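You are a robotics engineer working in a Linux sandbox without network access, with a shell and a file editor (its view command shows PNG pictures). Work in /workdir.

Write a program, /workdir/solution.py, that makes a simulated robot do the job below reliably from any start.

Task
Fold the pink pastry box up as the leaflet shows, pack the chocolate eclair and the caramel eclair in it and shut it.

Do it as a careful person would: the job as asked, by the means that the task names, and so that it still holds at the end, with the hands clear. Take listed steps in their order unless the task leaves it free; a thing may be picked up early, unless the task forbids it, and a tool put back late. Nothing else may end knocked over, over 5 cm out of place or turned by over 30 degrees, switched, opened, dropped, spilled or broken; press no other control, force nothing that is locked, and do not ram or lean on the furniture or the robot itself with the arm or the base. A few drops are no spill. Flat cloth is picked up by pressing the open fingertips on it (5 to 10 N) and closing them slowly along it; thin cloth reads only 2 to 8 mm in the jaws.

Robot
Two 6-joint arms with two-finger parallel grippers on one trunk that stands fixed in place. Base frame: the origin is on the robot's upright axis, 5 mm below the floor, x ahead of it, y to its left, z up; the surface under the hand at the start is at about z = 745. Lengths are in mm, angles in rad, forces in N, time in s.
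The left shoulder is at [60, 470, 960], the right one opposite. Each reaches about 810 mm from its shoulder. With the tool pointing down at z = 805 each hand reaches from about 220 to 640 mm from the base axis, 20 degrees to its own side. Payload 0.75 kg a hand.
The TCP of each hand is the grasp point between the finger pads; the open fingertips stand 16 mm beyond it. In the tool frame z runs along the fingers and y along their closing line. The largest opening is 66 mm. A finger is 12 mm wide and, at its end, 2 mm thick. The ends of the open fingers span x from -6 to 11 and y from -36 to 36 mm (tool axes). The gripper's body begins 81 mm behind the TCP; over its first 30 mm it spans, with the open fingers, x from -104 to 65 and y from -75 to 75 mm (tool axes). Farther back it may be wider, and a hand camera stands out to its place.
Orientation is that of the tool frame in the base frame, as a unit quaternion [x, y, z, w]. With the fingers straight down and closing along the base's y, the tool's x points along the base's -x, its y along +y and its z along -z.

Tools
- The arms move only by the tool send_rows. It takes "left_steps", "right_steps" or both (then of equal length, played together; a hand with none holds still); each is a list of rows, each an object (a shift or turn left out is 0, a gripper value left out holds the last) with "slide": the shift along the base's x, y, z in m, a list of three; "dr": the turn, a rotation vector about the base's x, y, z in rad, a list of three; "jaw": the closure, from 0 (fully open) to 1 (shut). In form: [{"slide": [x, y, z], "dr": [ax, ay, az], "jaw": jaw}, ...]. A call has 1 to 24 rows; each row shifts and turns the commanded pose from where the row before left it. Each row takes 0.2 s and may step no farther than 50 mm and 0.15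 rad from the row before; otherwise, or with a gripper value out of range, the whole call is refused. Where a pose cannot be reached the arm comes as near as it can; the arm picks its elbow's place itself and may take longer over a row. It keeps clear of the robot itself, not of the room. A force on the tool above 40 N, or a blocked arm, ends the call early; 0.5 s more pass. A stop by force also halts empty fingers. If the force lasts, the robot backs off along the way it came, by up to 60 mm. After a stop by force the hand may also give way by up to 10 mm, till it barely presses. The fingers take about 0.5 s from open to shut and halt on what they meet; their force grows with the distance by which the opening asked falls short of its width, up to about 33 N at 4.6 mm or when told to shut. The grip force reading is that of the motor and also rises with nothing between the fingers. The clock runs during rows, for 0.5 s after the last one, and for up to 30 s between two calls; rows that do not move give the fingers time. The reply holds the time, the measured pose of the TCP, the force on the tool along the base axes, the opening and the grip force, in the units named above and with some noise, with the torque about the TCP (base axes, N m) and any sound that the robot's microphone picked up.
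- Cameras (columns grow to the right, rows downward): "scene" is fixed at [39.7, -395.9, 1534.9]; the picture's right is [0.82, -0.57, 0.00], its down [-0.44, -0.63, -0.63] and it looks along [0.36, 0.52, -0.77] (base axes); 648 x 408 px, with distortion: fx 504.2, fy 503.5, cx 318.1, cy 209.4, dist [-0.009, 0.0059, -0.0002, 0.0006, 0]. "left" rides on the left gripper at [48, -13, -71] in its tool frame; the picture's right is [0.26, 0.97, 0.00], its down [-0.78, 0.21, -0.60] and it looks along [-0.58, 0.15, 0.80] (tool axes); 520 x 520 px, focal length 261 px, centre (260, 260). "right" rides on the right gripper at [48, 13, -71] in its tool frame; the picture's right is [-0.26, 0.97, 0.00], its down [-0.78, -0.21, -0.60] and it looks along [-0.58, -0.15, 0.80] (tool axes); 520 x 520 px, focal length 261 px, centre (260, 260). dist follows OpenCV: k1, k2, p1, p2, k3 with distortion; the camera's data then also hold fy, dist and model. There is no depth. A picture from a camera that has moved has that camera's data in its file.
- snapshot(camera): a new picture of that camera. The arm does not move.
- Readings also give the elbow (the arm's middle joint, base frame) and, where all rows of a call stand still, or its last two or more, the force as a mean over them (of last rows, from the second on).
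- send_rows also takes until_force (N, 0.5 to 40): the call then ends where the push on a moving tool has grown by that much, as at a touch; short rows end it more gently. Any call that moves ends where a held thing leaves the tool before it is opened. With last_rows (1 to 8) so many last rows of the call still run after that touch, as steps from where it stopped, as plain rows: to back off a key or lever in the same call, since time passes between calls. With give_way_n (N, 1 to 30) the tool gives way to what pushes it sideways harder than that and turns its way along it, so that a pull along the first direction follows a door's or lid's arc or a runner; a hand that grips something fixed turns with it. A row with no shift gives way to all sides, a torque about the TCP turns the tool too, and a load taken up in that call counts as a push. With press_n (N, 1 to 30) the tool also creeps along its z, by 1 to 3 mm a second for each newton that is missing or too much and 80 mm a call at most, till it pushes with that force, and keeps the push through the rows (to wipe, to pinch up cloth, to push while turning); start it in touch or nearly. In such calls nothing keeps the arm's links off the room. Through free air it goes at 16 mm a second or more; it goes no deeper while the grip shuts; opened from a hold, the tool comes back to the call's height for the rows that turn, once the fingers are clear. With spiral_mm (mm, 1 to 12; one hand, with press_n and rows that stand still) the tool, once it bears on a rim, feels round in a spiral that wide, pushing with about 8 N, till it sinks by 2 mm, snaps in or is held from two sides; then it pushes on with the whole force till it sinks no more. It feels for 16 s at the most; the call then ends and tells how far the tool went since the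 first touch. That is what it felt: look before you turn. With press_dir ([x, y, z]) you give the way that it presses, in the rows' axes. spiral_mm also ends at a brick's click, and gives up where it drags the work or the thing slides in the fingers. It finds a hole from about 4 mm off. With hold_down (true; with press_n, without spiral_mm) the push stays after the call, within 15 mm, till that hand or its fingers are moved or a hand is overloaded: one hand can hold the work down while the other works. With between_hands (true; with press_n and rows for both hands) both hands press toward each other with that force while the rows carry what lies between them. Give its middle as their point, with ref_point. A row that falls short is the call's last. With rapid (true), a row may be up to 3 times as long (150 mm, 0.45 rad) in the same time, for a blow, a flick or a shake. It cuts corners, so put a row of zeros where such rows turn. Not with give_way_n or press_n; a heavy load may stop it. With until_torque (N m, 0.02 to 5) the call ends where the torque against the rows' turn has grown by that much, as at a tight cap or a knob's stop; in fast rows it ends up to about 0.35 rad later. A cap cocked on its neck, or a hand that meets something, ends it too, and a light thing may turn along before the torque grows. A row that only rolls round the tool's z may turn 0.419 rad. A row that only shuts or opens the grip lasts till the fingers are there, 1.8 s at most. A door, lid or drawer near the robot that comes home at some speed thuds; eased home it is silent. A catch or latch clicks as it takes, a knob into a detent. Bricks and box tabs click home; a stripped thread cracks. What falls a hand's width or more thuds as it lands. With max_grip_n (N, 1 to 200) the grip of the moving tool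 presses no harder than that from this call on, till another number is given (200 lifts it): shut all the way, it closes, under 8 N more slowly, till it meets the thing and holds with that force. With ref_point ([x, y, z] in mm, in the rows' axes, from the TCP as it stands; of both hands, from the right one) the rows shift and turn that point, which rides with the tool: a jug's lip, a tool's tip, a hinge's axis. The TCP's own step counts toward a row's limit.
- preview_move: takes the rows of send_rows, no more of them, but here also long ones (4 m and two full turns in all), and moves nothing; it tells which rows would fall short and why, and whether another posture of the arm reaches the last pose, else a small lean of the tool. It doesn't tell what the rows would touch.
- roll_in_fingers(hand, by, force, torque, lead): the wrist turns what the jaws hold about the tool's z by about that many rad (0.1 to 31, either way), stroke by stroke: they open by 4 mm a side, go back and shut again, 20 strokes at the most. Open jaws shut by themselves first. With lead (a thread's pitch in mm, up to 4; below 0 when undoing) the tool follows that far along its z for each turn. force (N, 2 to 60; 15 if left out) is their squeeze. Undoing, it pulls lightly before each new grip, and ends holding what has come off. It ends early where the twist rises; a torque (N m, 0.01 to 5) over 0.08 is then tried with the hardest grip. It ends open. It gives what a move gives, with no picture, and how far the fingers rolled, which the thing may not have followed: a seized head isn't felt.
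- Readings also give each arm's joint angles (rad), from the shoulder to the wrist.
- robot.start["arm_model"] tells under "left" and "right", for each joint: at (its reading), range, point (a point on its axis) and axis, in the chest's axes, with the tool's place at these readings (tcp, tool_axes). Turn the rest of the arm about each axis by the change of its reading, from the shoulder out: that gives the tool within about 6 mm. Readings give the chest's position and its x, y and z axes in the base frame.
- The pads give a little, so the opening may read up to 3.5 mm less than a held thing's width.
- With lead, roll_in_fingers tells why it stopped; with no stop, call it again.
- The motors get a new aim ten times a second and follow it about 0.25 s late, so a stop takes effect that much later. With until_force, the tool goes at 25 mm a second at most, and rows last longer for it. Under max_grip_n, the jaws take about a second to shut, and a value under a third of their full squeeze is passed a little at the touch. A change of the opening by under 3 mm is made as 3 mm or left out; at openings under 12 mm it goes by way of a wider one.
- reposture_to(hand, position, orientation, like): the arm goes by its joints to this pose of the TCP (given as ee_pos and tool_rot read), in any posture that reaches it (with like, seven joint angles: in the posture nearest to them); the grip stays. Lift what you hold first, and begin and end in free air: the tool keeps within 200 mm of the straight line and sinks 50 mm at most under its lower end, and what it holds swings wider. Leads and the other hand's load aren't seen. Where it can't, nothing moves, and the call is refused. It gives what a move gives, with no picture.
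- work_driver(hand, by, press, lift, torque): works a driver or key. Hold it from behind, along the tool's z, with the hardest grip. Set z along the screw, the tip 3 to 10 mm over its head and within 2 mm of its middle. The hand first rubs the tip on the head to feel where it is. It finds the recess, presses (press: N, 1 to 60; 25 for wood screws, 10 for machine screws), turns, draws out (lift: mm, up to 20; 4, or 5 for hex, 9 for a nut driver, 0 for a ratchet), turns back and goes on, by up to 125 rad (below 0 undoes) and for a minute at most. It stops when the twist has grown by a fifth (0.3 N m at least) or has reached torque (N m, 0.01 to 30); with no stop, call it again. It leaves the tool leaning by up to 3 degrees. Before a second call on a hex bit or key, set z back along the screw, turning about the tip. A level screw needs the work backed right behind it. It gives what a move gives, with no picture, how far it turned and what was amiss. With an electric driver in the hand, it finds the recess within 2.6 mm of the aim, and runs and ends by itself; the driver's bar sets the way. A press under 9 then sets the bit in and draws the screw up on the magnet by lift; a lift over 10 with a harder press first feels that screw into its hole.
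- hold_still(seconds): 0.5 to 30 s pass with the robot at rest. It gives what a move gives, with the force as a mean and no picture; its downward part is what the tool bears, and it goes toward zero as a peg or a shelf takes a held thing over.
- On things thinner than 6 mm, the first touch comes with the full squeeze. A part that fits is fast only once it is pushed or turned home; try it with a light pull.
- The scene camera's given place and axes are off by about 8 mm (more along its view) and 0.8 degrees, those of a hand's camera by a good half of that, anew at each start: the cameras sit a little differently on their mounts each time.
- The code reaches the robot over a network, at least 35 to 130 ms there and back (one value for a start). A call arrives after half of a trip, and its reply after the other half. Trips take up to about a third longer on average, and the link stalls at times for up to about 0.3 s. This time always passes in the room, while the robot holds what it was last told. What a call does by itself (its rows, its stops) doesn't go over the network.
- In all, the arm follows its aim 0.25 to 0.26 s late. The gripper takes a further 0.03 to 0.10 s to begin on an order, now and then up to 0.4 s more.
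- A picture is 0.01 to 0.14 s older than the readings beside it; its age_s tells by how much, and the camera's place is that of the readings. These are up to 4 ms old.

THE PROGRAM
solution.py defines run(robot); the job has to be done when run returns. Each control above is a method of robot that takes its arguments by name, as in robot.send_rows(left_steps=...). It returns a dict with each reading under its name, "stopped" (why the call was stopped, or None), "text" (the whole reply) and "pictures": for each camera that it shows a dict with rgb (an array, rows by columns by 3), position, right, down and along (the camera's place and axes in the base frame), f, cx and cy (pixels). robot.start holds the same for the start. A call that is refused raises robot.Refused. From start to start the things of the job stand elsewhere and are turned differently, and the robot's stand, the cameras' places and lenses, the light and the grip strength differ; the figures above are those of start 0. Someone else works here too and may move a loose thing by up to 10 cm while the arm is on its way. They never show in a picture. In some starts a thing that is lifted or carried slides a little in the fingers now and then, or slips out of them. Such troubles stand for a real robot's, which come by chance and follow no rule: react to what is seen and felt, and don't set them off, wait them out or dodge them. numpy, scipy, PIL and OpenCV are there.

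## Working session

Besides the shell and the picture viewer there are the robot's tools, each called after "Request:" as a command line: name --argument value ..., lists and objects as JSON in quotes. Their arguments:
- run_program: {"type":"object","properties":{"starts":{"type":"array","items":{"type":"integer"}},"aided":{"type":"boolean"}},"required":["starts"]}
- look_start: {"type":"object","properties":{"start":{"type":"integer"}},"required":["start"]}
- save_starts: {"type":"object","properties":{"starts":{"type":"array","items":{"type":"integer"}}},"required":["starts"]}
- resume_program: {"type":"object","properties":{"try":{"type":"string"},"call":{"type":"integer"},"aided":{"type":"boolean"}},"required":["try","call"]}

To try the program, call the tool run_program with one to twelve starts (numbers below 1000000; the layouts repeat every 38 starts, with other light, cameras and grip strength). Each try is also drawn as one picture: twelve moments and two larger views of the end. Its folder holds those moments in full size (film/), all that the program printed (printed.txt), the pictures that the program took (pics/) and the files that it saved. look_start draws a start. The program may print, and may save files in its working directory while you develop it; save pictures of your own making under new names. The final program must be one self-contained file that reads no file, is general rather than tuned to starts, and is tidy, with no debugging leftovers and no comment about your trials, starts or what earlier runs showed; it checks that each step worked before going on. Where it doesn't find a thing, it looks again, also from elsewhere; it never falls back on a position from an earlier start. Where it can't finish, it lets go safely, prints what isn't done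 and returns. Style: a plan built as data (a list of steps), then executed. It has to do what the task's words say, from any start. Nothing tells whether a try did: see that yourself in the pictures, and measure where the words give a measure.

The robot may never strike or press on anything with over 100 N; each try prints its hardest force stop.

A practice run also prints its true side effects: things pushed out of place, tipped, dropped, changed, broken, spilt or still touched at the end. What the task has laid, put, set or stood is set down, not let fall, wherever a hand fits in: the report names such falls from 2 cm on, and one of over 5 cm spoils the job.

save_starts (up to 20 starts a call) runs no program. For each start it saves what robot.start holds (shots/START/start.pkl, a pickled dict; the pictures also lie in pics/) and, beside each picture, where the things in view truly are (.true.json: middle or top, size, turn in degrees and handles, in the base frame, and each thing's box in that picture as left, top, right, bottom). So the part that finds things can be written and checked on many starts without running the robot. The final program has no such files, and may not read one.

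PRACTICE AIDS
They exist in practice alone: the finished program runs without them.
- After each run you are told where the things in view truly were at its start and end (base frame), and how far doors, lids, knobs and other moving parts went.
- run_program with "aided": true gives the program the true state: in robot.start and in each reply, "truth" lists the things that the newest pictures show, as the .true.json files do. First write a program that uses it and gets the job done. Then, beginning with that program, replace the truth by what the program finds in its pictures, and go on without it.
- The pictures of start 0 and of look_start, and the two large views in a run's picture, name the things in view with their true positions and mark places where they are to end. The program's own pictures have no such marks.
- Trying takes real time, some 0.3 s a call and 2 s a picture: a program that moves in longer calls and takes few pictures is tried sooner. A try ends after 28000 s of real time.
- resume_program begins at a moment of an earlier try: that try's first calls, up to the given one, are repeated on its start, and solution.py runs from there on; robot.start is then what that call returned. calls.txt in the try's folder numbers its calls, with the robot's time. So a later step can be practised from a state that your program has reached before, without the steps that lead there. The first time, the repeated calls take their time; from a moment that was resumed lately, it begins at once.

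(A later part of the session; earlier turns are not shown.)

```bash
cd /workdir && cat src/a_kin.py src/b_shape.py src/b_tbox.py
```

```text
"""Fold the pastry box, pack both eclairs and shut it. Lengths are in mm, angles in rad unless named otherwise."""
import heapq
import re
from collections import namedtuple

import cv2
import numpy as np
from scipy.ndimage import distance_transform_edt, grey_erosion, map_coordinates
from scipy.optimize import least_squares
from scipy.spatial import ConvexHull
from scipy.spatial.transform import Rotation

# ---------------------------------------------------------------- geometry

HANDS = LEFT, RIGHT = "left", "right"
SIDE = {"left": 1, "right": -1}
OTHER = {"left": "right", "right": "left"}


def vec(*values):
    return np.array(values, float)


UP = vec(0, 0, 1)


def unit(v):
    v = np.asarray(v, float)
    return v / np.linalg.norm(v, axis=-1, keepdims=True)


def rot(v):
    return cv2.Rodrigues(np.asarray(v, float))[0]


def rotvec(R):
    return Rotation.from_matrix(R).as_rotvec()


def rot_y(a):
    return rot((0, a, 0))


def rot_z(a):
    return rot((0, 0, a))


def pose(p=(0, 0, 0), R=np.eye(3)):
    T = np.eye(4)
    T[:3, :3], T[:3, 3] = R, p
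    return T


def nudge(x):
    return pose(x[:3], rot(x[3:6]))


def inv(T):
    return pose(-T[:3, :3].T @ T[:3, 3], T[:3, :3].T)


def apply(T, points):
    return np.asarray(points, float) @ T[:3, :3].T + T[:3, 3]


def difference(A, B):
    """Shift and turn that lead from pose B to pose A."""
    return np.r_[A[:3, 3] - B[:3, 3], rotvec(A[:3, :3] @ B[:3, :3].T)]


def apart(A, B):
    return np.linalg.norm(A[:3, 3] - B[:3, 3])


def blend(A, B, t):
    d = difference(B, A) * t
    return pose(A[:3, 3] + d[:3], rot(d[3:]) @ A[:3, :3])


def slid(place, x, y, turn):
    return pose(place[:3, 3] + (x, y, 0), rot_z(turn) @ place[:3, :3])


def yaw_of(T):
    return np.arctan2(T[1, 0], T[0, 0])


def wrap(a):
    return (a + np.pi) % (2 * np.pi) - np.pi


def axes_from(z, x):
    z = unit(z)
    x = unit(np.asarray(x, float) - z * np.dot(x, z))
    return np.column_stack([x, np.cross(z, x), z])


def cos(degrees):
    return np.cos(np.radians(degrees))


def sin(degrees):
    return np.sin(np.radians(degrees))


def tool(heading, tilt, camera_side):
    """Tool axes with the fingers tilted from straight down toward a heading, both in degrees."""
    return axes_from((cos(heading) * sin(tilt), sin(heading) * sin(tilt), -cos(tilt)), camera_side)


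def rolled_tool(heading, tilt, roll):
    """The same with the camera rolled away from the underside by so many degrees."""
    return tool(heading, tilt, (-cos(heading), -sin(heading), -0.3)) @ rot_z(np.radians(roll))


# ---------------------------------------------------------------- arms

JOINT_LOW = vec(-3.054, -1.815, 0.035, -3.054, -1.832, -3.054)
JOINT_HIGH = vec(3.054, 1.2217, 3.106, 3.054, 2.199, 3.054)
UPPER_ARM, ELBOW_CRANK, FOREARM, WRIST_TO_TCP = 305.85, 0.19595, 300.0, 199.7
STRAIGHTEST = 0.4
SOFTNESS = vec(7, 4.2, 2.7, 12, 6, 20) / 1000
SAG = vec(0, 3.25, 1.8, 10, 8, 0) / 1000
FRICTION = vec(2.7, 10, 2.5, 2.5, 4, 3) / 1000
LOAD_FRICTION = vec(0, 1.25, 1.7, 0, 0, 0) / 1000
TIP = pose((3.2, 0, 16.3))
OPEN = 66.0


def shoulder(hand):
    return vec(60, 470 * SIDE[hand], 960)


def heading_to(hand, point):
    return np.degrees(np.arctan2(*(point - shoulder(hand))[1::-1]))


def links(hand, q):
    """Elbow, wrist and TCP pose of the nominal arm."""
    m = -SIDE[hand]
    waist = rot_z(m * q[0])
    elbow = shoulder(hand) + waist @ rot_y(q[1] + ELBOW_CRANK)[:, 2] * UPPER_ARM
    fore = waist @ rot_y(q[1] + q[2])
    wrist = elbow + fore[:, 2] * FOREARM
    R = fore @ rot_z(m * q[3]) @ rot_y(q[4]) @ rot_z(m * q[5])
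    return elbow, wrist, pose(wrist + R[:, 2] * WRIST_TO_TCP, R)


def forward(hand, q):
    return links(hand, q)[2]


def inverse(hand, T):
    """Joint angles of the nominal arm for a TCP pose, or None beyond its reach."""
    m = -SIDE[hand]
    w = T[:3, 3] - T[:3, 2] * WRIST_TO_TCP - shoulder(hand)
    d = np.linalg.norm(w)
    if d >= UPPER_ARM + FOREARM:
        return None
    azimuth = np.arctan2(w[1], w[0])
    lean = np.arctan2(np.hypot(w[0], w[1]), w[2]) - np.arccos((UPPER_ARM**2 + d * d - FOREARM**2) / (2 * UPPER_ARM * d))
    bend = np.arccos((d * d - UPPER_ARM**2 - FOREARM**2) / (2 * UPPER_ARM * FOREARM))
    M = (rot_z(azimuth) @ rot_y(lean + bend)).T @ T[:3, :3]
    return vec(m * azimuth, lean - ELBOW_CRANK, bend + ELBOW_CRANK, m * np.arctan2(M[1, 2], M[0, 2]),
               np.arccos(np.clip(M[2, 2], -1, 1)), m * np.arctan2(M[2, 1], -M[2, 0]))


def joint_lines(hand, q):
    """A point on each joint's axis, and the axis."""
    m = -SIDE[hand]
    elbow, wrist, T = links(hand, q)
    waist = rot_z(m * q[0])
    fore = waist @ rot_y(q[1] + q[2])
    points = np.array([shoulder(hand), shoulder(hand), elbow, wrist, wrist, wrist])
    return points, np.array([(0, 0, m), waist[:, 1], waist[:, 1], m * fore[:, 2],
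                             (fore @ rot_z(m * q[3]))[:, 1], m * T[:3, 2]])


def weight_torques(hand, q):
    """Rough torques (N m) that the arm's own weight puts on its joints."""
    elbow, wrist, T = links(hand, q)
    points, axes = joint_lines(hand, q)
    torques = np.zeros(6)
    for newtons, centre, joints in ((7.8, 0.3 * points[0] + 0.7 * elbow, 2), (7.4, 0.45 * elbow + 0.55 * wrist, 3),
                                    (7.4, wrist + T[:3, :3] @ (-12, 0, 75), 6)):
        torques[:joints] += (np.cross(centre - points, (0, 0, -newtons)) * axes).sum(1)[:joints] / 1000
    return torques


def jacobian(hand, q):
    """Shift and turn of the fingertips for each joint's turn."""
    points, axes = joint_lines(hand, q)
    return np.hstack([np.cross(axes, (forward(hand, q) @ TIP)[:3, 3] - points), axes]).T


def nominal_mount(hand):
    s = SIDE[hand]
    return pose((49.3, -12 * s, -71.2), axes_from((-0.577, 0.1525 * s, 0.802), (0.256 * s, 0.967, 0)))


class Arm:
    """One arm's calibration: it relates joint readings to where the fingertips truly are."""

    def __init__(self, hand):
        self.hand = hand
        self.offsets = np.zeros(6)
        self.base = np.eye(4)
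        self.mount = nominal_mount(hand)

    def tip(self, q):
        return self.base @ forward(self.hand, q + self.offsets) @ TIP

    def camera(self, q):
        return self.base @ forward(self.hand, q + self.offsets) @ self.mount

    def postures(self, tip, margin=0.04):
        """All joint readings that put the fingertips at a pose."""
        q = inverse(self.hand, inv(self.base) @ tip @ inv(TIP))
        if q is None or q[2] < STRAIGHTEST:
            return []
        both = [q - self.offsets, np.r_[q[:3], wrap(q[3] + np.pi), -q[4], wrap(q[5] + np.pi)] - self.offsets]
        return [q for q in both if (q > JOINT_LOW + margin).all() and (q < JOINT_HIGH - margin).all()]

    def follow(self, tip, last):
        """Joint readings close to the last ones for a pose. At limits and at a straight wrist the turn gives way."""
        target = inv(self.base) @ tip
        weights = vec(10, 10, 10, 50, 50, 50)
        steady = vec(0.1, 0.1, 0.1, 5, 0.1, 0.1)
        low, high = np.maximum(JOINT_LOW + 0.04, (-9, -9, STRAIGHTEST, -9, -9, -9)), JOINT_HIGH - 0.04
        q = last.copy()
        for _ in range(12):
            J = jacobian(self.hand, q + self.offsets) * weights[:, None]
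            miss = difference(target, forward(self.hand, q + self.offsets) @ TIP)
            over = q - np.clip(q, low, high)
            wall = 1e6 * (over != 0)
            step = np.linalg.solve(J.T @ J + np.diag(steady**2 + wall), J.T @ (miss * weights) - steady**2 * (q - last) - wall * over)
            q += step / max(1, np.abs(step).max() / 0.25)
            if np.abs(step).max() < 1e-3:
                break
        return q, difference(tip, self.tip(q))


# ---------------------------------------------------------------- clearances

def block(*values):
    """Every combination of one value from each list."""
    return np.stack(np.meshgrid(*values, indexing="ij"), -1).reshape(-1, len(values)).astype(float)


class Solid:
    """A convex part, given as its faces' planes and as points along its edges."""

    def __init__(self, corners, step=9.0):
        hull = ConvexHull(corners)
        self.corners = corners
        self.planes = np.unique(hull.equations.round(4), axis=0)
        edges = {tuple(sorted((face[i - 1], face[i]))) for face in hull.simplices for i in range(3)}
        self.points = np.unique(np.vstack([
            np.linspace(corners[a], corners[b], 2 + int(np.linalg.norm(corners[a] - corners[b]) / step)) for a, b in edges]), axis=0)

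    def distance(self, points):
        return (points @ self.planes[:, :3].T + self.planes[:, 3]).max(-1)


FINGER = np.vstack([block((-5, 5), (0, 2), (0,)), block((-23, 15), (5, 22), (-50,)),
                    block((-30, 27), (6, 26), (-65,)), block((-22, 18), (6, 26), (-92,))])
FINGERS = {side: Solid(FINGER * (1, side, 1), 5.0) for side in (-1, 1)}
HAND_BODY = {hand: [Solid(block(*extent), 14.0) for extent in (
    ((-20, 20), (-76, 76), (-120, -92)), ((18, 63), (-12 * SIDE[hand] - 13, -12 * SIDE[hand] + 13), (-113, -87)),
    ((-117, -58), (-31, 31), (-155, -107)), ((-60, 20), (-22, 22), (-160, -105)), ((-32, 32), (-32, 32), (-240, -150)))]
    for hand in HANDS}
LIMBS = [Solid(block((-90, 45), (-50, 50), (-60, 340)), 40), Solid(block((-36, 36), (-36, 36), (0, 300)), 40)]
STAND = Solid(block((-250, 175), (-605, 605), (795, 837)), 60)


def hand_parts(hand, T, gap):
    """The fingers and then the body of a hand, each with its pose."""
    return ([(FINGERS[side], T @ pose((0, side * gap / 2, 0))) for side in (-1, 1)]
            + [(solid, T) for solid in HAND_BODY[hand]])


def limb_parts(hand, q):
    elbow, wrist, _ = links(hand, q)
    return [(solid, pose(a, axes_from(b - a, wrist - shoulder(hand))))
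            for solid, a, b in zip(LIMBS, (shoulder(hand), elbow), (elbow, wrist))]


def points_of(parts):
    return np.vstack([apply(T, solid.points) for solid, T in parts])


def distance_to(parts, points):
    return np.min([solid.distance(apply(inv(T), points)) for solid, T in parts], axis=0)


def hands_apart(a, b):
    return min(distance_to(a, points_of(b)).min(), distance_to(b, points_of(a)).min())


# ---------------------------------------------------------------- the box
# Box frame: the origin is under the floor's middle, x runs to the right, y toward the lid and z up.

CARD = 3.0
LID_SHUT = 92


class Panel:
    """A convex piece of the blank, given as it lies flat, and the crease that joins it to its parent."""

    def __init__(self, parent, crease, outline):
        self.parent = parent
        self.outline = np.array(outline, float)
        self.pivot = vec(*crease, CARD / 2)
        self.axis = np.cross(unit((*crease, 0)), (0, 0, 1)) if parent else None
        self.solid = Solid(np.vstack([np.c_[self.outline, np.full(len(outline), z)] for z in (0, CARD)]))
        low, high = self.outline.min(0), self.outline.max(0)
        grid = block(np.arange(low[0] + 4, high[0], 9), np.arange(low[1] + 4, high[1], 9), (CARD / 2,))
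        rim = np.vstack([np.linspace(a, b, 2 + int(np.linalg.norm(a - b) / 5)) for a, b in zip(self.outline, np.roll(self.outline, 1, 0))])
        self.points = np.vstack([grid[self.solid.distance(grid) < 0], np.c_[rim, np.full(len(rim), CARD / 2)]])


def mirrored(half):
    return half + [(-x, y) for x, y in reversed(half)]


PANELS = {
    "floor": Panel(None, (0, 0), mirrored([(83.2, -51.5), (83.2, 51.5)])),
    "front": Panel("floor", (0, -51.5), mirrored([(80, -106.5), (80, -51.5)])),
    "back": Panel("floor", (0, 51.5), mirrored([(80, 51.5), (80, 106.5)])),
    "lid": Panel("back", (0, 106.5), mirrored([(71.9, 106.5), (71.9, 206.1)])),
    "flap": Panel("lid", (0, 206.1), mirrored([(67.3, 206.1), (67.2, 233.7), (65.4, 241.4), (60.8, 248), (54.5, 252.4), (46.5, 254.5)])),
}
PANELS.update({
    f"{hand} {name}": Panel(parent.format(hand), vec(-SIDE[hand] * crease, 0), np.array(outline) * (-SIDE[hand], 1))
    for hand in HANDS for name, parent, crease, outline in (
        ("front ear", "front", 80, [(80, -104.5), (102, -103.1), (127.3, -88.7), (127.3, -58.9), (122.4, -54.6), (80, -55)]),
        ("back ear", "back", 80, [(80, 55), (122.4, 54.6), (127.3, 58.9), (127.3, 88.7), (102, 103.1), (80, 104.5)]),
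        ("outer", "floor", 83.2, [(83.2, -53), (138.3, -53), (138.3, 53), (83.2, 53)]),
        ("top", "{} outer", 138.3, [(138.3, -49), (145.1, -48.7), (145.1, 48.7), (138.3, 49)]),
        ("inner", "{} top", 145.1, [(145.1, -48.7), (198.1, -46), (198.1, 46), (145.1, 48.7)]),
        ("wing", "lid", 71.9, [(71.9, 108.8), (83.6, 112.1), (94.1, 119), (106.5, 132.7), (117.8, 151.3), (117.7, 183.4), (71.9, 199.5)]))})


def folded(angles):
    """Each panel's pose in the box frame, for crease angles in degrees."""
    frames = {"floor": np.eye(4)}
    for name, panel in PANELS.items():
        if panel.parent:
            R = rot(panel.axis * np.radians(angles.get(name, 0)))
            frames[name] = frames[panel.parent] @ pose(panel.pivot - R @ panel.pivot, R)
    return frames


def box_points(place, angles):
    return np.vstack([apply(place @ T, PANELS[name].points) for name, T in folded(angles).items()])
```

```bash
cd /workdir && cat src/c_rig.py
```

```text
# ---------------------------------------------------------------- motion

LEVERS = vec(500, 500, 450, 200, 220, 120)
WEIGHTS = vec(1, 1, 1, 100, 100, 100)
GIVE = 0.3
DETOURS = vec((0, 0, 50), (0, 0, 120), (0, 70, 20), (-40, 70, 90), (-40, 150, 60), (0, 120, 200))


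class Failure(Exception):
    """A step could not be done."""


Key = namedtuple("Key", "T gap force", defaults=(None, (0, 0, 0)))
Key.__doc__ = "A fingertip pose, the opening there (None: as before) and the force that the hand exerts."


def closure(gap):
    return float(np.clip(1 - gap / OPEN, 0, 1))


def row_number(text):
    found = re.search(r"rows? (\d+)", str(text))
    return max(1, int(found.group(1))) if found else 1


def shortest_route(spans, passable):
    """The nodes along the shortest way from node 0 to node 1, or None."""
    routes, reached = [(0, 0, [0])], set()
    while routes:
        _, length, route = heapq.heappop(routes)
        if route[-1] in reached or len(route) > 1 and not passable(*route[-2:]):
            continue
        if route[-1] == 1:
            return route
        reached.add(route[-1])
        for i in set(range(len(spans))) - reached:
            heapq.heappush(routes, (length + spans[route[-1], i] + spans[i, 1], length + spans[route[-1], i], route + [i]))
    return None


class Rig:
    """Moves the fingertips of both hands along true poses, making up for the joints' friction."""

    def __init__(self, robot):
        self.robot = robot
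        self.reply = robot.start
        self.arms = {hand: Arm(hand) for hand in HANDS}
        self.aim, self.command, self.adrift = {}, {}, set()
        self.drag = {hand: np.zeros(6) for hand in HANDS}
        self.force = {hand: np.zeros(3) for hand in HANDS}
        self.opening = {hand: OPEN for hand in HANDS}
        self.loads = {hand: [] for hand in HANDS}
        self.sounds = []
        self.lose_track()

    def note(self, reply):
        self.reply = reply
        self.sounds += [str(value) for key, value in reply.items() if "sound" in key or "heard" in key]

    def joints(self, hand):
        listed = np.delete(self.reply[hand + "_joint angles"], 2)
        read = pose(self.reply[hand + "_ee_pos"], Rotation.from_quat(self.reply[hand + "_tool_rot"]).as_matrix())
        points, axes = joint_lines(hand, listed)
        J = np.hstack([np.cross(axes, read[:3, 3] - points), axes]).T * WEIGHTS[:, None]
        miss = difference(read, forward(hand, listed)) * WEIGHTS
        return listed + np.linalg.solve(J.T @ J + 900 * np.eye(6), J.T @ miss)

    def tip(self, hand):
        return self.arms[hand].tip(self.joints(hand))

    def goal(self, hand):
        return self.arms[hand].tip(self.aim[hand])

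    def gap(self, hand):
        return self.reply[hand + "_finger_gap"]

    def anchor(self, hand, q, T):
        """Gives the arm an absolute command, so that the rows that follow start from a known pose."""
        self.note(self.robot.reposture_to(hand=hand, position=T[:3, 3].tolist(), like=np.insert(q, 2, 0).tolist(),
                                          orientation=Rotation.from_matrix(T[:3, :3]).as_quat().tolist()))
        self.aim[hand], self.command[hand] = q, T
        self.adrift.discard(hand)

    def at_rest(self, hand):
        """The joint readings, and the command that keeps the arm there."""
        q = self.joints(hand)
        return q, forward(hand, q - 0.75 * SAG * weight_torques(hand, q))

    def lose_track(self, hands=HANDS):
        for hand in hands:
            self.aim[hand], self.command[hand] = self.at_rest(hand)
            self.adrift.add(hand)

    def row(self, hand, q, gap, force):
        J = jacobian(hand, q) * WEIGHTS[:, None]
        loaded = q + SOFTNESS * (force @ J[:3]) / 1000
        change = q - self.aim[hand] + np.linalg.solve(J.T @ J + 25 * np.eye(6), GIVE * (force - self.force[hand]) @ J[:3])
        if self.force[hand][2] == force[2] < -5 and np.abs(q - self.aim[hand]).max() < 1e-4:
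            change[1] = 0
        self.drag[hand], self.force[hand] = np.clip(self.drag[hand] + change / 0.001, -1, 1), force
        weight = weight_torques(hand, q)
        T = forward(hand, loaded + (FRICTION + LOAD_FRICTION * np.abs(weight)) * self.drag[hand] - SAG * weight)
        step = difference(T, self.command[hand])
        step /= max(1, np.linalg.norm(step[:3]) / 49, np.linalg.norm(step[3:]) / 0.148)
        old = self.command[hand]
        self.aim[hand], self.command[hand] = q, pose(old[:3, 3] + step[:3], rot(step[3:]) @ old[:3, :3])
        self.opening[hand] = gap
        return {"slide": (step[:3] / 1000).tolist(), "dr": step[3:].tolist(), "jaw": closure(gap)}

    def play(self, paths):
        """Plays one (joints, opening, force) a row for each hand; a hand without a path holds still."""
        moving, count = list(paths), max(len(path) for path in paths.values())
        paths = {hand: paths.get(hand) or [(self.aim[hand], self.opening[hand], self.force[hand])] * count for hand in HANDS}
        done = 0
        while done < count:
            rows = {hand: [(self.row(hand, *state), self.aim[hand], self.command[hand]) for state in path[done:done + 24]]
                    for hand, path in paths.items()}
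            self.note(self.robot.send_rows(**{hand + "_steps": [row[0] for row in rows[hand]] for hand in HANDS}))
            short = [row_number(value) for key, value in self.reply.items() if "out of reach" in key]
            if self.reply["stopped"]:
                done += self.rows_before_stop()
            elif short:
                self.lose_track(moving)
                for hand in moving:
                    self.catch_up(hand, *rows[hand][min(short) - 1][1:])
                done += min(short)
            else:
                done += 24

    def catch_up(self, hand, q, T):
        """A row through a straight wrist can fall short; the arm then gets there by its joints, unless it is nearly there and can't."""
        try:
            self.anchor(hand, q, T)
        except self.robot.Refused:
            if apart(self.tip(hand), self.arms[hand].tip(q)) > 12:
                raise

    def rows_before_stop(self):
        """Card that slips out of the jaws doesn't end a move; any other stop does."""
        why = self.reply["stopped"]
        self.lose_track()
        if "left the tool" not in why:
            raise Failure(why)
        return row_number(why)

    def trace(self, tracks, speed=60, rows=1):
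        """Moves each hand along straight lines through its keys, at a speed in mm a second. The hands keep in step."""
        tracks = {hand: [Key(self.goal(hand), self.opening[hand], self.force[hand]), *keys] for hand, keys in tracks.items()}
        turn, lengths = min(0.12, 0.04 + speed / 1000), []
        for keys in tracks.values():
            lengths.append([0])
            for i, (T, gap, force) in enumerate(keys[1:]):
                last, step = keys[i], difference(T, keys[i].T)
                keys[i + 1] = Key(T, last.gap if gap is None else gap, vec(*force))
                lengths[-1].append(max(np.linalg.norm(step[:3]) / (0.2 * speed), np.linalg.norm(step[3:]) / turn,
                                       abs(keys[i + 1].gap - last.gap) / 9, np.linalg.norm(force - last.force) / 5, 1e-3))
        marks = np.cumsum(np.max(lengths, 0))
        moments = np.interp(np.linspace(0, marks[-1], max(rows, int(np.ceil(marks[-1]))) + 1)[1:], marks, range(len(marks)))
        paths = {hand: [(self.aim[hand],)] for hand in tracks}
        for moment in moments:
            states, i = {}, min(int(moment), len(marks) - 2)
            for hand, keys in tracks.items():
                a, b, t, last = keys[i], keys[i + 1], moment - i, paths[hand][-1][0]
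                q, miss = self.arms[hand].follow(blend(a.T, b.T, t), last)
                if np.linalg.norm(miss[:3]) > 2 or np.linalg.norm(miss[3:]) > 0.3:
                    raise Failure(f"the {hand} hand cannot reach {b.T[:3, 3].round()}")
                states[hand] = last, q, a.gap + (b.gap - a.gap) * t, a.force + (b.force - a.force) * t
            pieces = 1 + int(max(np.abs(q - last).max() for last, q, _, _ in states.values()) / 0.25)
            for hand, (last, q, gap, force) in states.items():
                paths[hand] += [(between, gap, force) for between in np.linspace(last, q, pieces + 1)[1:]]
        self.play({hand: path[1:] for hand, path in paths.items()})

    def swing(self, hand, postures, gap):
        """Moves an arm by its joints through the given joint vectors. The jaws narrow before that, or widen after it."""
        narrow = min(gap, self.opening[hand])
        path = [self.aim[hand]] * (1 + round((self.opening[hand] - narrow) / 30))
        for q in postures:
            poses = [forward(hand, p) for p in np.linspace(path[-1], q, 13)]
            steps = np.array([difference(b, a) for a, b in zip(poses, poses[1:])]) * 12
            count = max(1, np.linalg.norm(steps[:, :3], axis=1).max() / 30, np.linalg.norm(steps[:, 3:], axis=1).max() / 0.135,
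                        np.abs(q - path[-1]).max() / 0.2)
            path += [*np.linspace(path[-1], q, int(np.ceil(count)) + 1)[1:], q]
        rows = [(q, narrow) for q in path[1:-1]] + [(path[-1], gap)] * (1 + int((gap - narrow) / 40))
        self.play({hand: [(*row, np.zeros(3)) for row in rows]})

    def wait(self, seconds):
        self.play({LEFT: [(self.aim[LEFT], self.opening[LEFT], self.force[LEFT])] * round(seconds / 0.2)})

    def grip(self, hand, gap, newtons):
        """Sets one hand's opening, and the most that its fingers may squeeze from now on."""
        self.opening[hand] = gap
        self.note(self.robot.send_rows(**{hand + "_steps": [{"jaw": closure(gap)}]}, max_grip_n=newtons))
        if self.reply["stopped"]:
            self.rows_before_stop()

    def lag(self, hand):
        return apart(self.tip(hand), self.goal(hand))

    def posture(self, hand, tip, later=()):
        """The joint readings for a pose from which the later poses can be followed best."""
        arm = self.arms[hand]

        def strain(q):
            cost = 0.05 * (q[3]**2 + 0.5 * q[5]**2 + np.abs(q - self.aim[hand]).max())
            for a, b in zip([tip, *later], later):
                steps = 1 + int(np.abs(difference(b, a) * WEIGHTS).max() / 20)
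                for t in np.linspace(0, 1, steps + 1)[1:]:
                    last, (q, miss) = q, arm.follow(blend(a, b, t), q)
                    cost += ((q - last)**2).sum() + np.linalg.norm(miss * WEIGHTS) / 10
            return cost

        ends = arm.postures(tip)
        if not ends:
            raise Failure(f"the {hand} hand cannot reach {tip[:3, 3].round()}")
        return min(ends, key=strain)

    def clearance(self, hand, q, gap, obstacles, table):
        """How far a hand, its load and its forearm stay from obstacle points, from the table and from the robot's stand."""
        T = self.arms[hand].tip(q)
        parts = hand_parts(hand, T, gap) + [(solid, T) for solid in self.loads[hand]]
        own = points_of(parts)
        elbow, wrist, _ = links(hand, q)
        along = np.clip((obstacles - elbow) @ (wrist - elbow) / FOREARM**2, 0, 1)
        forearm = np.linalg.norm(obstacles - elbow - along[:, None] * (wrist - elbow), axis=1).min() - 35
        as_read = apply(forward(hand, q) @ TIP @ inv(T), own)
        stand = min(STAND.distance(own).min(), STAND.distance(as_read).min() + 10)
        return min(distance_to(parts, obstacles).min(), forearm, stand, own[:, 2].min() - table)

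    def travel(self, hand, end, gap, obstacles, table):
        """Takes an arm to a posture by the shortest clear way through a few raised or withdrawn ones."""
        if hand in self.adrift:
            self.anchor(hand, *self.at_rest(hand))
        arm, start = self.arms[hand], self.aim[hand]
        narrow = min(gap, self.opening[hand])
        tight = [(arm.tip(q), self.clearance(hand, q, narrow, obstacles, table)) for q in (start, end)]

        def free(a, b, slack):
            for q in np.linspace(a, b, 3 + int(np.abs((b - a) * LEVERS).max() / 10))[1:]:
                away = [(room, apart(arm.tip(q), T)) for T, room in tight]
                needed = min(15, *(max(room - 1.5 + 0.1 * d, min(6, room - 3 + 0.4 * d)) for room, d in away))
                if self.clearance(hand, q, narrow, obstacles, table) < needed - slack:
                    return False
            return True

        nodes = [start, end]
        for q in np.linspace(start, end, 3):
            T = arm.tip(q)
            for shift in [-50 * T[:3, 2], *(DETOURS * (1, SIDE[hand], 1))]:
                nodes.append(np.clip(arm.follow(pose(shift) @ T, q)[0], JOINT_LOW + 0.04, JOINT_HIGH - 0.04))
        spans = np.linalg.norm((np.array(nodes)[:, None] - nodes) * LEVERS, axis=2) + 30
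        for slack in (0, 5, 11):
            route = shortest_route(spans, lambda i, j: free(nodes[i], nodes[j], slack))
            if route:
                return self.swing(hand, [nodes[i] for i in route[1:]], gap)
        raise Failure(f"the {hand} hand finds no clear way to {arm.tip(end)[:3, 3].round()}")
```

```bash
cd /workdir && cat src/d_see.py src/e_things.py
```

```text
# ---------------------------------------------------------------- pictures

PINK = 0.17


def given_pose(picture):
    return pose(picture["position"], axes_from(picture["along"], picture["right"]))


def sample(image, pixels, outside=0.0, order=1):
    return map_coordinates(image, [pixels[..., 1], pixels[..., 0]], order=order, cval=outside)


def search(score, points, place, reach, turn, step, halvings=3):
    """The best score of a thing's points as it slides and turns about a place, and where it is; from coarse to fine."""
    radius = np.sqrt((points[:, :2]**2).sum(1).mean())

    def tries(about, reach, turn, step):
        span = np.arange(-round(reach / step), round(reach / step) + 1) * step
        shifts, turns = block(span, span, (0,)), round(turn * radius / step)
        for a in np.arange(-turns, turns + 1) * step / radius:
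            scores = score(apply(slid(about, 0, 0, a), points) + shifts[:, None])
            scores -= 5e-5 * (np.linalg.norm(shifts, axis=1) + radius * abs(a))
            yield scores.max(), slid(about, *shifts[scores.argmax(), :2], a)

    best = heapq.nlargest(5, tries(place, reach, turn, step), key=lambda t: t[0])
    for fine in step / 2**np.arange(1, halvings + 1):
        best = [max(tries(T, 2 * fine, fine / radius, fine), key=lambda t: t[0]) for _, T in best]
    return max(best, key=lambda t: t[0])


class View:
    """A picture with the true pose of its camera and a mask of what the robot's own parts hide."""

    def __init__(self, picture, T, parts=()):
        self.T = T
        self.focal = vec(picture["f"], picture.get("fy", picture["f"]))
        self.centre = vec(picture["cx"], picture["cy"]) - 0.5
        rgb = np.ascontiguousarray(picture["rgb"])
        if "dist" in picture:
            rgb = cv2.undistort(rgb, np.vstack([np.c_[np.diag(self.focal), self.centre], (0, 0, 1)]), vec(*picture["dist"]))
        self.rgb = cv2.GaussianBlur(rgb.astype(np.float32), (0, 0), 0.8)
        red, green, blue = cv2.split(self.rgb)
        self.light = (red + green + blue) / 3
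        self.magenta = red + blue - 2 * green
        self.pinkness = np.log((red + 15) * (blue + 15) / (green + 15)**2)
        hidden = np.zeros(red.shape, np.uint8)
        for solid, place in parts:
            points = apply(place, solid.points)
            points = points[apply(inv(T), points)[:, 2] > 4]
            if len(points):
                cv2.fillConvexPoly(hidden, cv2.convexHull(np.clip(self.pixels(points), -3e4, 3e4).astype(np.int32)), 1)
        self.hidden = cv2.dilate(hidden, np.ones((7, 7))).astype(np.float32)
        pink = (self.pinkness > PINK) & (self.magenta > 14)
        self.votes = np.where(pink, 1, -1.0 * (self.light > 60)) * (1 - self.hidden)

    def pixels(self, points):
        local = apply(inv(self.T), points)
        return self.centre + self.focal * local[..., :2] / np.maximum(local[..., 2:], 1e-3)

    def rays(self, pixels):
        flat = (pixels - self.centre) / self.focal
        return np.concatenate([flat, np.ones_like(flat[..., :1])], -1) @ self.T[:3, :3].T

    def across(self, points, along, outward):
        """For points on edges: their pixels, the edges' outward normals there, and how moving a point shifts it along that."""
        pixels = self.pixels(points)
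        normals = unit((self.pixels(points + 0.1 * along) - pixels)[:, ::-1] * (1, -1) + 1e-12)
        slopes = np.column_stack([((self.pixels(points + 0.1 * e) - pixels) * normals).sum(1) * 10 for e in np.eye(3)])
        sign = np.where((slopes * outward).sum(1, keepdims=True) < 0, -1, 1)
        return pixels, normals * sign, slopes * sign

    def pink_edges(self, pixels, normals, reach):
        """How far along each normal the pink ends; NaN where it doesn't within reach."""
        steps = np.arange(-np.ceil(reach.max()) - 3, reach.max() + 3.1, 0.5)
        lines = pixels[:, None] + normals[:, None] * steps[:, None]
        magenta, pinkness = sample(self.magenta, lines), sample(self.pinkness, lines)
        seen = sample(self.hidden, lines, 1, 0) == 0
        drop, steps = magenta[:, 4:-8] - magenta[:, 8:-4], steps[6:-6]
        fits = ((np.maximum(pinkness[:, :-12], pinkness[:, 3:-9]) > PINK + 0.04) & seen[:, :-12] & seen[:, 12:] & (drop > 7)
                & (np.minimum(pinkness[:, 9:-3], pinkness[:, 12:]) < PINK + 0.02) & (np.abs(steps) <= reach[:, None])
                & (drop >= np.roll(drop, 1, 1)) & (drop > np.roll(drop, -1, 1)))
        best = np.where(fits, np.abs(steps) / reach[:, None] - drop / 40, 9).argmin(1)
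        rows = np.arange(len(best))
        a, b, c = (drop[rows, (best + k) % len(steps)] for k in (-1, 0, 1))
        return np.where(fits[rows, best], steps[best] + 0.25 * (a - c) / np.minimum(a - 2 * b + c, -1e-6), np.nan)


def finger_mount(hand, pictures):
    """Where a hand's camera sits on its tool, from the edges of the open fingers in its pictures."""
    view = View({**pictures[0], "rgb": np.mean([p["rgb"] for p in pictures], 0)}, inv(TIP) @ nominal_mount(hand))
    nominal = view.T
    edges = (((4.9, 34.95, 0), (13.4, 53.35, -42), (0, 1, 0.4), 14), ((-3.2, 32.9, 0), (3.2, 32.9, 0), (0, -1, 0), 6),
             ((-4.85, 32.9, 0), (-24.65, 38.4, -55), (-1, -1, 0), 14))
    points, along, outward = np.transpose([
        vec(p, unit(np.subtract(b, a)), out) * (1, side, 1)
        for side in (-1, 1) for a, b, out, count in edges for p in np.linspace(a, b, count + 2)[1:-1]], (1, 0, 2))
    normals = view.across(points, along, outward)[1]
    shifts = block(*[np.arange(-15, 15.1, 1.5)] * 3)
    tried, shade = view.pixels(points - shifts[:, None]), cv2.GaussianBlur(np.log(view.light + 15), (0, 0), 2)
    contrast = sample(shade, np.clip(tried + 4 * normals, 0, 519)) - sample(shade, np.clip(tried - 4 * normals, 0, 519))
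    x = np.r_[shifts[np.clip(contrast, -1, 0.7).mean(1).argmax()], 0, 0, 0]

    def misses(x):
        view.T = pose(nominal[:3, 3] + x[:3], rot(x[3:]) @ nominal[:3, :3])
        return np.r_[((view.pixels(points) - found) * normals).sum(1) * clear, x / vec(8, 8, 8, 0.012, 0.012, 0.012)]

    found, clear = 0, 0
    for reach in (8, 5, 3):
        misses(x)
        pixels, steps = view.pixels(points), np.arange(-reach, reach + 0.1, 0.25)
        light = sample(view.light, pixels[:, None] + normals[:, None] * steps[:, None])
        rise = light[:, 6:] - light[:, :-6]
        found = pixels + normals * steps[rise.argmax(1) + 3, None]
        clear = (rise.max(1) > 10) & (np.abs(pixels - view.centre) < 250).all(1)
        x = least_squares(misses, x, loss="cauchy", x_scale="jac").x
    misses(x)
    return TIP @ view.T


# ---------------------------------------------------------------- seeing the box

NAMES = list(PANELS)


def lineage(name):
    return [name] + lineage(PANELS[name].parent) if name else []


def edge_samples():
    """Points along both faces' rims: place, direction, outward normal, panel number, and whether the card is cut there."""
    rows = []
    for number, panel in enumerate(PANELS.values()):
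        for a, b in zip(panel.outline, np.roll(panel.outline, -1, 0)):
            along, count = unit((*(b - a), 0)), int(np.linalg.norm(b - a) / 5)
            out = np.cross(along, (0, 0, 1))
            out *= np.sign(out[:2] @ (a - panel.outline.mean(0)))
            for x, y in np.linspace(a, b, 2 * count + 1)[1::2]:
                cut = all(other.solid.distance(vec(x, y, CARD / 2) + out) > 0 for other in PANELS.values())
                if not (abs(x) < 13 and y < -100 or abs(y) < 12 and abs(x) > 190):
                    rows += [(x, y, z, *along, *out, number, cut) for z in (0, CARD)]
    rows = np.array(rows)
    return rows[:, :3], rows[:, 3:6], rows[:, 6:9], rows[:, 9].astype(int), rows[:, 10] > 0


EDGE_POINTS, EDGE_ALONG, EDGE_OUT, EDGE_PANEL, EDGE_CUT = edge_samples()


def first_hit(frames, eye, rays):
    """The number of the panel that each ray meets first, or -1."""
    depths = [np.full(len(rays), 1e8)]
    for panel, T in zip(PANELS.values(), frames):
        planes = panel.solid.planes
        rate = rays @ T[:3, :3] @ planes[:, :3].T + 1e-12
        depth = -(planes[:, :3] @ apply(inv(T), eye) + planes[:, 3]) / rate
        enter, leave = np.where(rate < 0, depth, 0).max(1), np.where(rate > 0, depth, 1e9).min(1)
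        depths.append(np.where(enter < leave, enter, 1e9))
    return np.argmin(depths, 0) - 1


def visible_edges(view, frames):
    """The rim samples at which pink should end in a view: numbers, points, pixels, normals and slopes."""
    turns, eye = frames[EDGE_PANEL, :3, :3], view.T[:3, 3]
    points, along, out = (np.einsum("nij,nj->ni", turns, v) for v in (EDGE_POINTS, EDGE_ALONG, EDGE_OUT))
    points = points + frames[EDGE_PANEL, :3, 3]
    pixels, normals, slopes = view.across(points, along, out)
    facing = ((eye - points) * turns[:, :, 2]).sum(1) * (EDGE_POINTS[:, 2] - CARD / 2) > 0
    keep = np.flatnonzero((facing | ~EDGE_CUT) & (sample(view.hidden, pixels, 1, 0) == 0))
    inside, beside, beyond = (first_hit(frames, eye, view.rays(pixels[keep] + k * normals[keep])) for k in (-1.5, 1.5, 3))
    own = EDGE_PANEL[keep]
    keep = keep[(inside == own) & ((beside < 0) & (beyond < 0) | (beside == own) & EDGE_CUT[keep])]
    return keep, points[keep], pixels[keep], normals[keep], slopes[keep]


def scan_box(views, place, angles, reach, turn):
    """The place within reach at which the most of the box falls on pink."""
    def score(points):
        votes = np.hstack([sample(view.votes, view.pixels(points), 0, 0) for view in views])
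        return np.minimum(votes, 2 * votes).mean(1)

    return search(score, box_points(np.eye(4), angles)[::13], place, reach, turn, 20)[1]


class Sighting:
    """The box's place and creases, fitted to the card's edges in some views.

    spread is how far off the place may be (x, y, turn), doubts the same in degrees for the creases that may have moved,
    and play for each camera's pose (shift, turn).
    """

    def __init__(self, views, place, angles, spread, doubts, play=(0.8, 0.004)):
        self.views, self.before, self.creases = views, (place, angles), list(doubts)
        self.prior = np.r_[spread, list(doubts.values()), np.tile(np.repeat(play, 3), len(views))]
        x = np.zeros(len(self.prior))
        for width in (1, 0.7, 0.45, 0.3, 0.18, 0.1, 0.04, 0, 0):
            self.adopt(x)
            matches = [self.match(i, width) for i in range(len(views))]
            J, misses, noise, self.samples = (np.concatenate(column) for column in zip(*matches))
            weights = np.nan_to_num(0.3 / noise**2 / (1 + (misses / noise / 2)**2)**2)
            self.covariance = np.linalg.inv(J.T @ (J * weights[:, None]) + np.diag(self.prior**-2.0))
            x += self.covariance @ (J.T @ (weights * np.nan_to_num(misses)) - x / self.prior**2)
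        self.adopt(x)
        self.by_view = [np.abs(misses) < 3 * noise for _, misses, noise, _ in matches]
        self.matched = np.concatenate(self.by_view)
        self.errors = dict(zip(["x", "y", "turn"] + self.creases, np.sqrt(np.diag(self.covariance))))

    def adopt(self, x):
        place, angles = self.before
        self.place = slid(place, *x[:3])
        self.angles = {**angles, **{name: angles.get(name, 0) + change for name, change in zip(self.creases, x[3:])}}
        self.angles["lid"] = min(self.angles.get("lid", 0), LID_SHUT)
        self.seen_at = [self.place @ nudge(own) for own in x[3 + len(self.creases):].reshape(-1, 6)]

    def match(self, index, width):
        view, place = self.views[index], self.seen_at[index]
        frames = place @ np.array(list(folded(self.angles).values()))
        samples, points, pixels, normals, slopes = visible_edges(view, frames)
        J = np.zeros((len(samples), len(self.prior)))
        moments = np.cross(points - place[:3, 3], slopes)
        J[:, :3] = np.c_[slopes[:, :2], moments[:, 2]]
        for column, name in enumerate(self.creases, 3):
            T, moves = frames[NAMES.index(name)], np.array([name in lineage(other) for other in NAMES])[EDGE_PANEL[samples]]
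            J[:, column] = np.radians(np.cross(points - apply(T, PANELS[name].pivot), slopes) @ T[:3, :3] @ PANELS[name].axis) * moves
        first = 3 + len(self.creases) + 6 * index
        J[:, first:first + 6] = np.c_[slopes @ place[:3, :3], moments @ place[:3, :3]]
        scale = np.linalg.norm(slopes, axis=1)
        loose = width * np.minimum(2.5 * np.linalg.norm(J * self.prior, axis=1), 60)
        misses = view.pink_edges(pixels, normals, 2 + scale + loose) if len(samples) else np.zeros(0)
        return J, misses, 0.3 + 0.25 * scale + loose / 5, samples

    def found(self, names):
        """For each expected edge point, of the named panels or of all, whether it was found in its place."""
        return self.matched[np.isin(EDGE_PANEL[self.samples], [NAMES.index(name) for name in names or NAMES])]

    def share(self, *names):
        return self.found(names).sum() / (len(self.found(names)) + 2)

    def trusted(self):
        """Whether most edges were found, in all views together or in one good one, and they pin the box's place down."""
        clear = self.share() > 0.55 or any(found.sum() > max(80, 0.8 * len(found)) for found in self.by_view)
        return clear and max(self.errors["x"], self.errors["y"], 100 * self.errors["turn"]) < 1.5

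    def merit(self, *names):
        return np.where(self.found(names), 1, -0.4).sum()

    def sprung_back(self, name, angle):
        """A crease at an angle, and the ones that open along with it."""
        if name.endswith("outer"):
            limits = {other: angle + 20 for other in self.creases if name in lineage(other)}
        else:
            limits = {"flap": max(angle, 55)} if name == "lid" else {}
        return {**{other: min(self.before[1][other], limit) for other, limit in limits.items()}, name: angle}

    def reconsidered(self):
        """The best fit when each crease that is in real doubt, and whose panel wasn't found well, starts from other angles."""
        best, spread, doubts = self, self.prior[:3], dict(zip(self.creases, self.prior[3:]))
        for name in sorted(self.creases, key=NAMES.index):
            if doubts[name] >= 8 and min(best.share(name), best.share() + 0.05) < 0.7 and not name.endswith("top"):
                starts = [{**best.angles, **self.sprung_back(name, angle)} for angle in (0, 22, 45, 68, 90)]
                others = [Sighting(self.views, self.before[0], start, spread, {**doubts, name: 12}) for start in starts]
                to_beat = best.merit() + (12 if best.merit(name) > -1 else -5)
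                best = max((seen for seen in others if seen.merit(name) > 5 and seen.merit() > to_beat), key=Sighting.merit, default=best)
        return best


# ---------------------------------------------------------------- seeing the eclairs, the tray and the table

KINDS = ("chocolate", "caramel")
ECLAIR = vec(101, 35, 25)
TRAY = vec(170, 160, 8)
ON_TRAY = (4 + ECLAIR[2] / 2) * UP
CELL = 4.0


def sheet(size, step):
    """A grid of points over a rectangle."""
    return block(*(np.linspace(-s / 2, s / 2, 1 + int(np.ceil(s / step))) for s in size[:2]), (0,))


def closed(mask, width):
    """A mask with its gaps up to a width filled in."""
    return cv2.morphologyEx(mask.astype(np.float32), cv2.MORPH_CLOSE, np.ones((int(width) | 1,) * 2))


def find_eclair(view, kind, place, reach):
    """The pose of an eclair's middle, with x along it, within reach of a place at that height; or None."""
    points = sheet(ECLAIR + 20, 4)
    depth = ECLAIR[1] / 2 - np.hypot(np.maximum(np.abs(points[:, 0]) - (ECLAIR[0] - ECLAIR[1]) / 2, 0), points[:, 1])
    body, icing = np.clip((depth + 2) / 4, -1, 1), depth > 8
    red, green, blue = cv2.split(view.rgb)
    golden = green + 15 > 1.6 * (blue + 15)
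    brown = (green < 60) & (red > 1.1 * green + 3) & (view.magenta < 32) & ~golden
    brown = closed(brown, 7) * closed(view.pinkness < PINK, 16 * view.focal[0] / apart(view.T, place))
    shape = (2 * np.maximum(golden, brown) - 1) * (1 - view.hidden)
    colour = (golden - brown) * (1 if kind == "caramel" else -1) * (1 - view.hidden)

    def score(points):
        pixels = view.pixels(points)
        return sample(shape, pixels) @ body / np.abs(body).sum() + 0.5 * sample(colour, pixels[:, icing]).mean(1)

    best, found = search(score, points, place, reach, np.pi / 2, 12, 5)
    return found if best > 0.9 else None


def find_tray(view, place, reach):
    """The tray's pose within reach of a place on the table, from its rim, a band of lines between plain faces; or None."""
    along = np.linspace(-0.42, 0.42, 10)
    rim = np.vstack([block((-0.5, 0.5), along, (0.6,)), block(along, (-0.5, 0.5), (0.6,))])
    points = np.vstack([rim * TRAY + (np.abs(rim) == 0.5) * np.sign(rim) * offset for offset in np.arange(-11.5, 9, 2.5)])
    shade = np.where(view.hidden > 0, np.nan, np.log(view.light + 20))

    def score(points):
        profiles = sample(shade, view.pixels(points), np.nan).reshape(len(points), -1, len(rim))
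        band = vec(-0.4, 0, 0.2, 0.25, 0.25, 0.2, 0, -0.4) @ np.tanh(np.abs(np.diff(profiles, axis=1)) / 0.06)
        return np.nansum(band, 1) / np.maximum(np.isfinite(band).sum(1), 0.7 * len(rim))

    best, found = search(score, points, place, reach, 0.1 + reach / 300, 5)
    return found if best > np.interp(apart(found, place), (4, 12), (0.28, 0.38)) else None


class Table:
    """A map of the table top. Only edges in its plane fall on the same cells in all views; they bound the free part."""

    CORNER = vec(120, -700)

    def __init__(self, views, height, covered):
        ground = block(np.arange(0, 720, CELL), np.arange(0, 1400, CELL), (0,)).reshape(180, 350, 3) + (*self.CORNER, height)
        slopes, pink = [], 0
        for view in views:
            pixels, ray = view.pixels(ground), ground - view.T[:3, 3]
            sharp = (sample(view.hidden, pixels, 1, 0) == 0) & ((ray**2).sum(2) < -6 * ray[..., 2] * view.focal[0])
            shade = np.where(sharp, np.log(sample(view.light, pixels) + 20), np.nan)
            slopes.append(np.dstack(np.gradient(shade)))
            pink = pink + (sample(view.magenta, pixels) > 35)
        slope = np.ma.median(np.ma.masked_invalid(slopes), 0)
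        crisp = np.linalg.norm(slope.filled(0) - cv2.GaussianBlur(slope.filled(0), (0, 0), 2), axis=2)
        away = self.distances(np.vstack(covered))
        own = away < 20
        edges = cv2.dilate((((crisp > 0.028) | slope.mask[..., 0]) & ~own).astype(np.uint8), np.ones((3, 3)))
        _, labels, sizes, _ = cv2.connectedComponentsWithStats(edges)
        edges *= (sizes[:, 2:4].max(1) * CELL > 60)[labels]
        free = away < 8
        for points in covered:
            sight_lines = np.linspace(self.cells(points.mean(0)), self.cells(ground), 80, dtype=np.float32)
            free |= sample(edges, sight_lines, 0, 0).max(0) == 0
        free = distance_transform_edt(distance_transform_edt(free) < 10) <= 10
        leaflet = ~free & (distance_transform_edt((pink < 2) | (away < 40)) * CELL < 90) & (ground[..., 0] > 380)
        self.inland = (distance_transform_edt(free) - distance_transform_edt(~free)) * CELL
        self.room = (distance_transform_edt(~leaflet) - distance_transform_edt(leaflet)) * CELL

    def cells(self, points):
        return (points[..., :2] - self.CORNER)[..., ::-1] / CELL

    def distances(self, points):
        """Each cell's distance from the nearest of the points."""
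        empty = np.ones((180, 350), bool)
        columns, rows = np.clip(self.cells(points).round().astype(int), 0, (349, 179)).T
        empty[rows, columns] = False
        return distance_transform_edt(empty) * CELL

    def inside(self, points):
        """How far points lie inside the free part of the table."""
        return sample(self.inland, self.cells(points), -99)

    def clear(self, points):
        """How far points stay from the leaflet's foot."""
        return sample(self.room, self.cells(points), 99)

    def fence(self, height):
        """Points that stand in for the leaflet, which leans away from the robot."""
        foot = np.argwhere((self.room < 0) & (self.room > -1.5 * CELL))[::5] * CELL + self.CORNER
        return np.vstack([np.c_[foot + (0.4 * up, 0), np.full(len(foot), height + up)] for up in range(0, 280, 30)])
```

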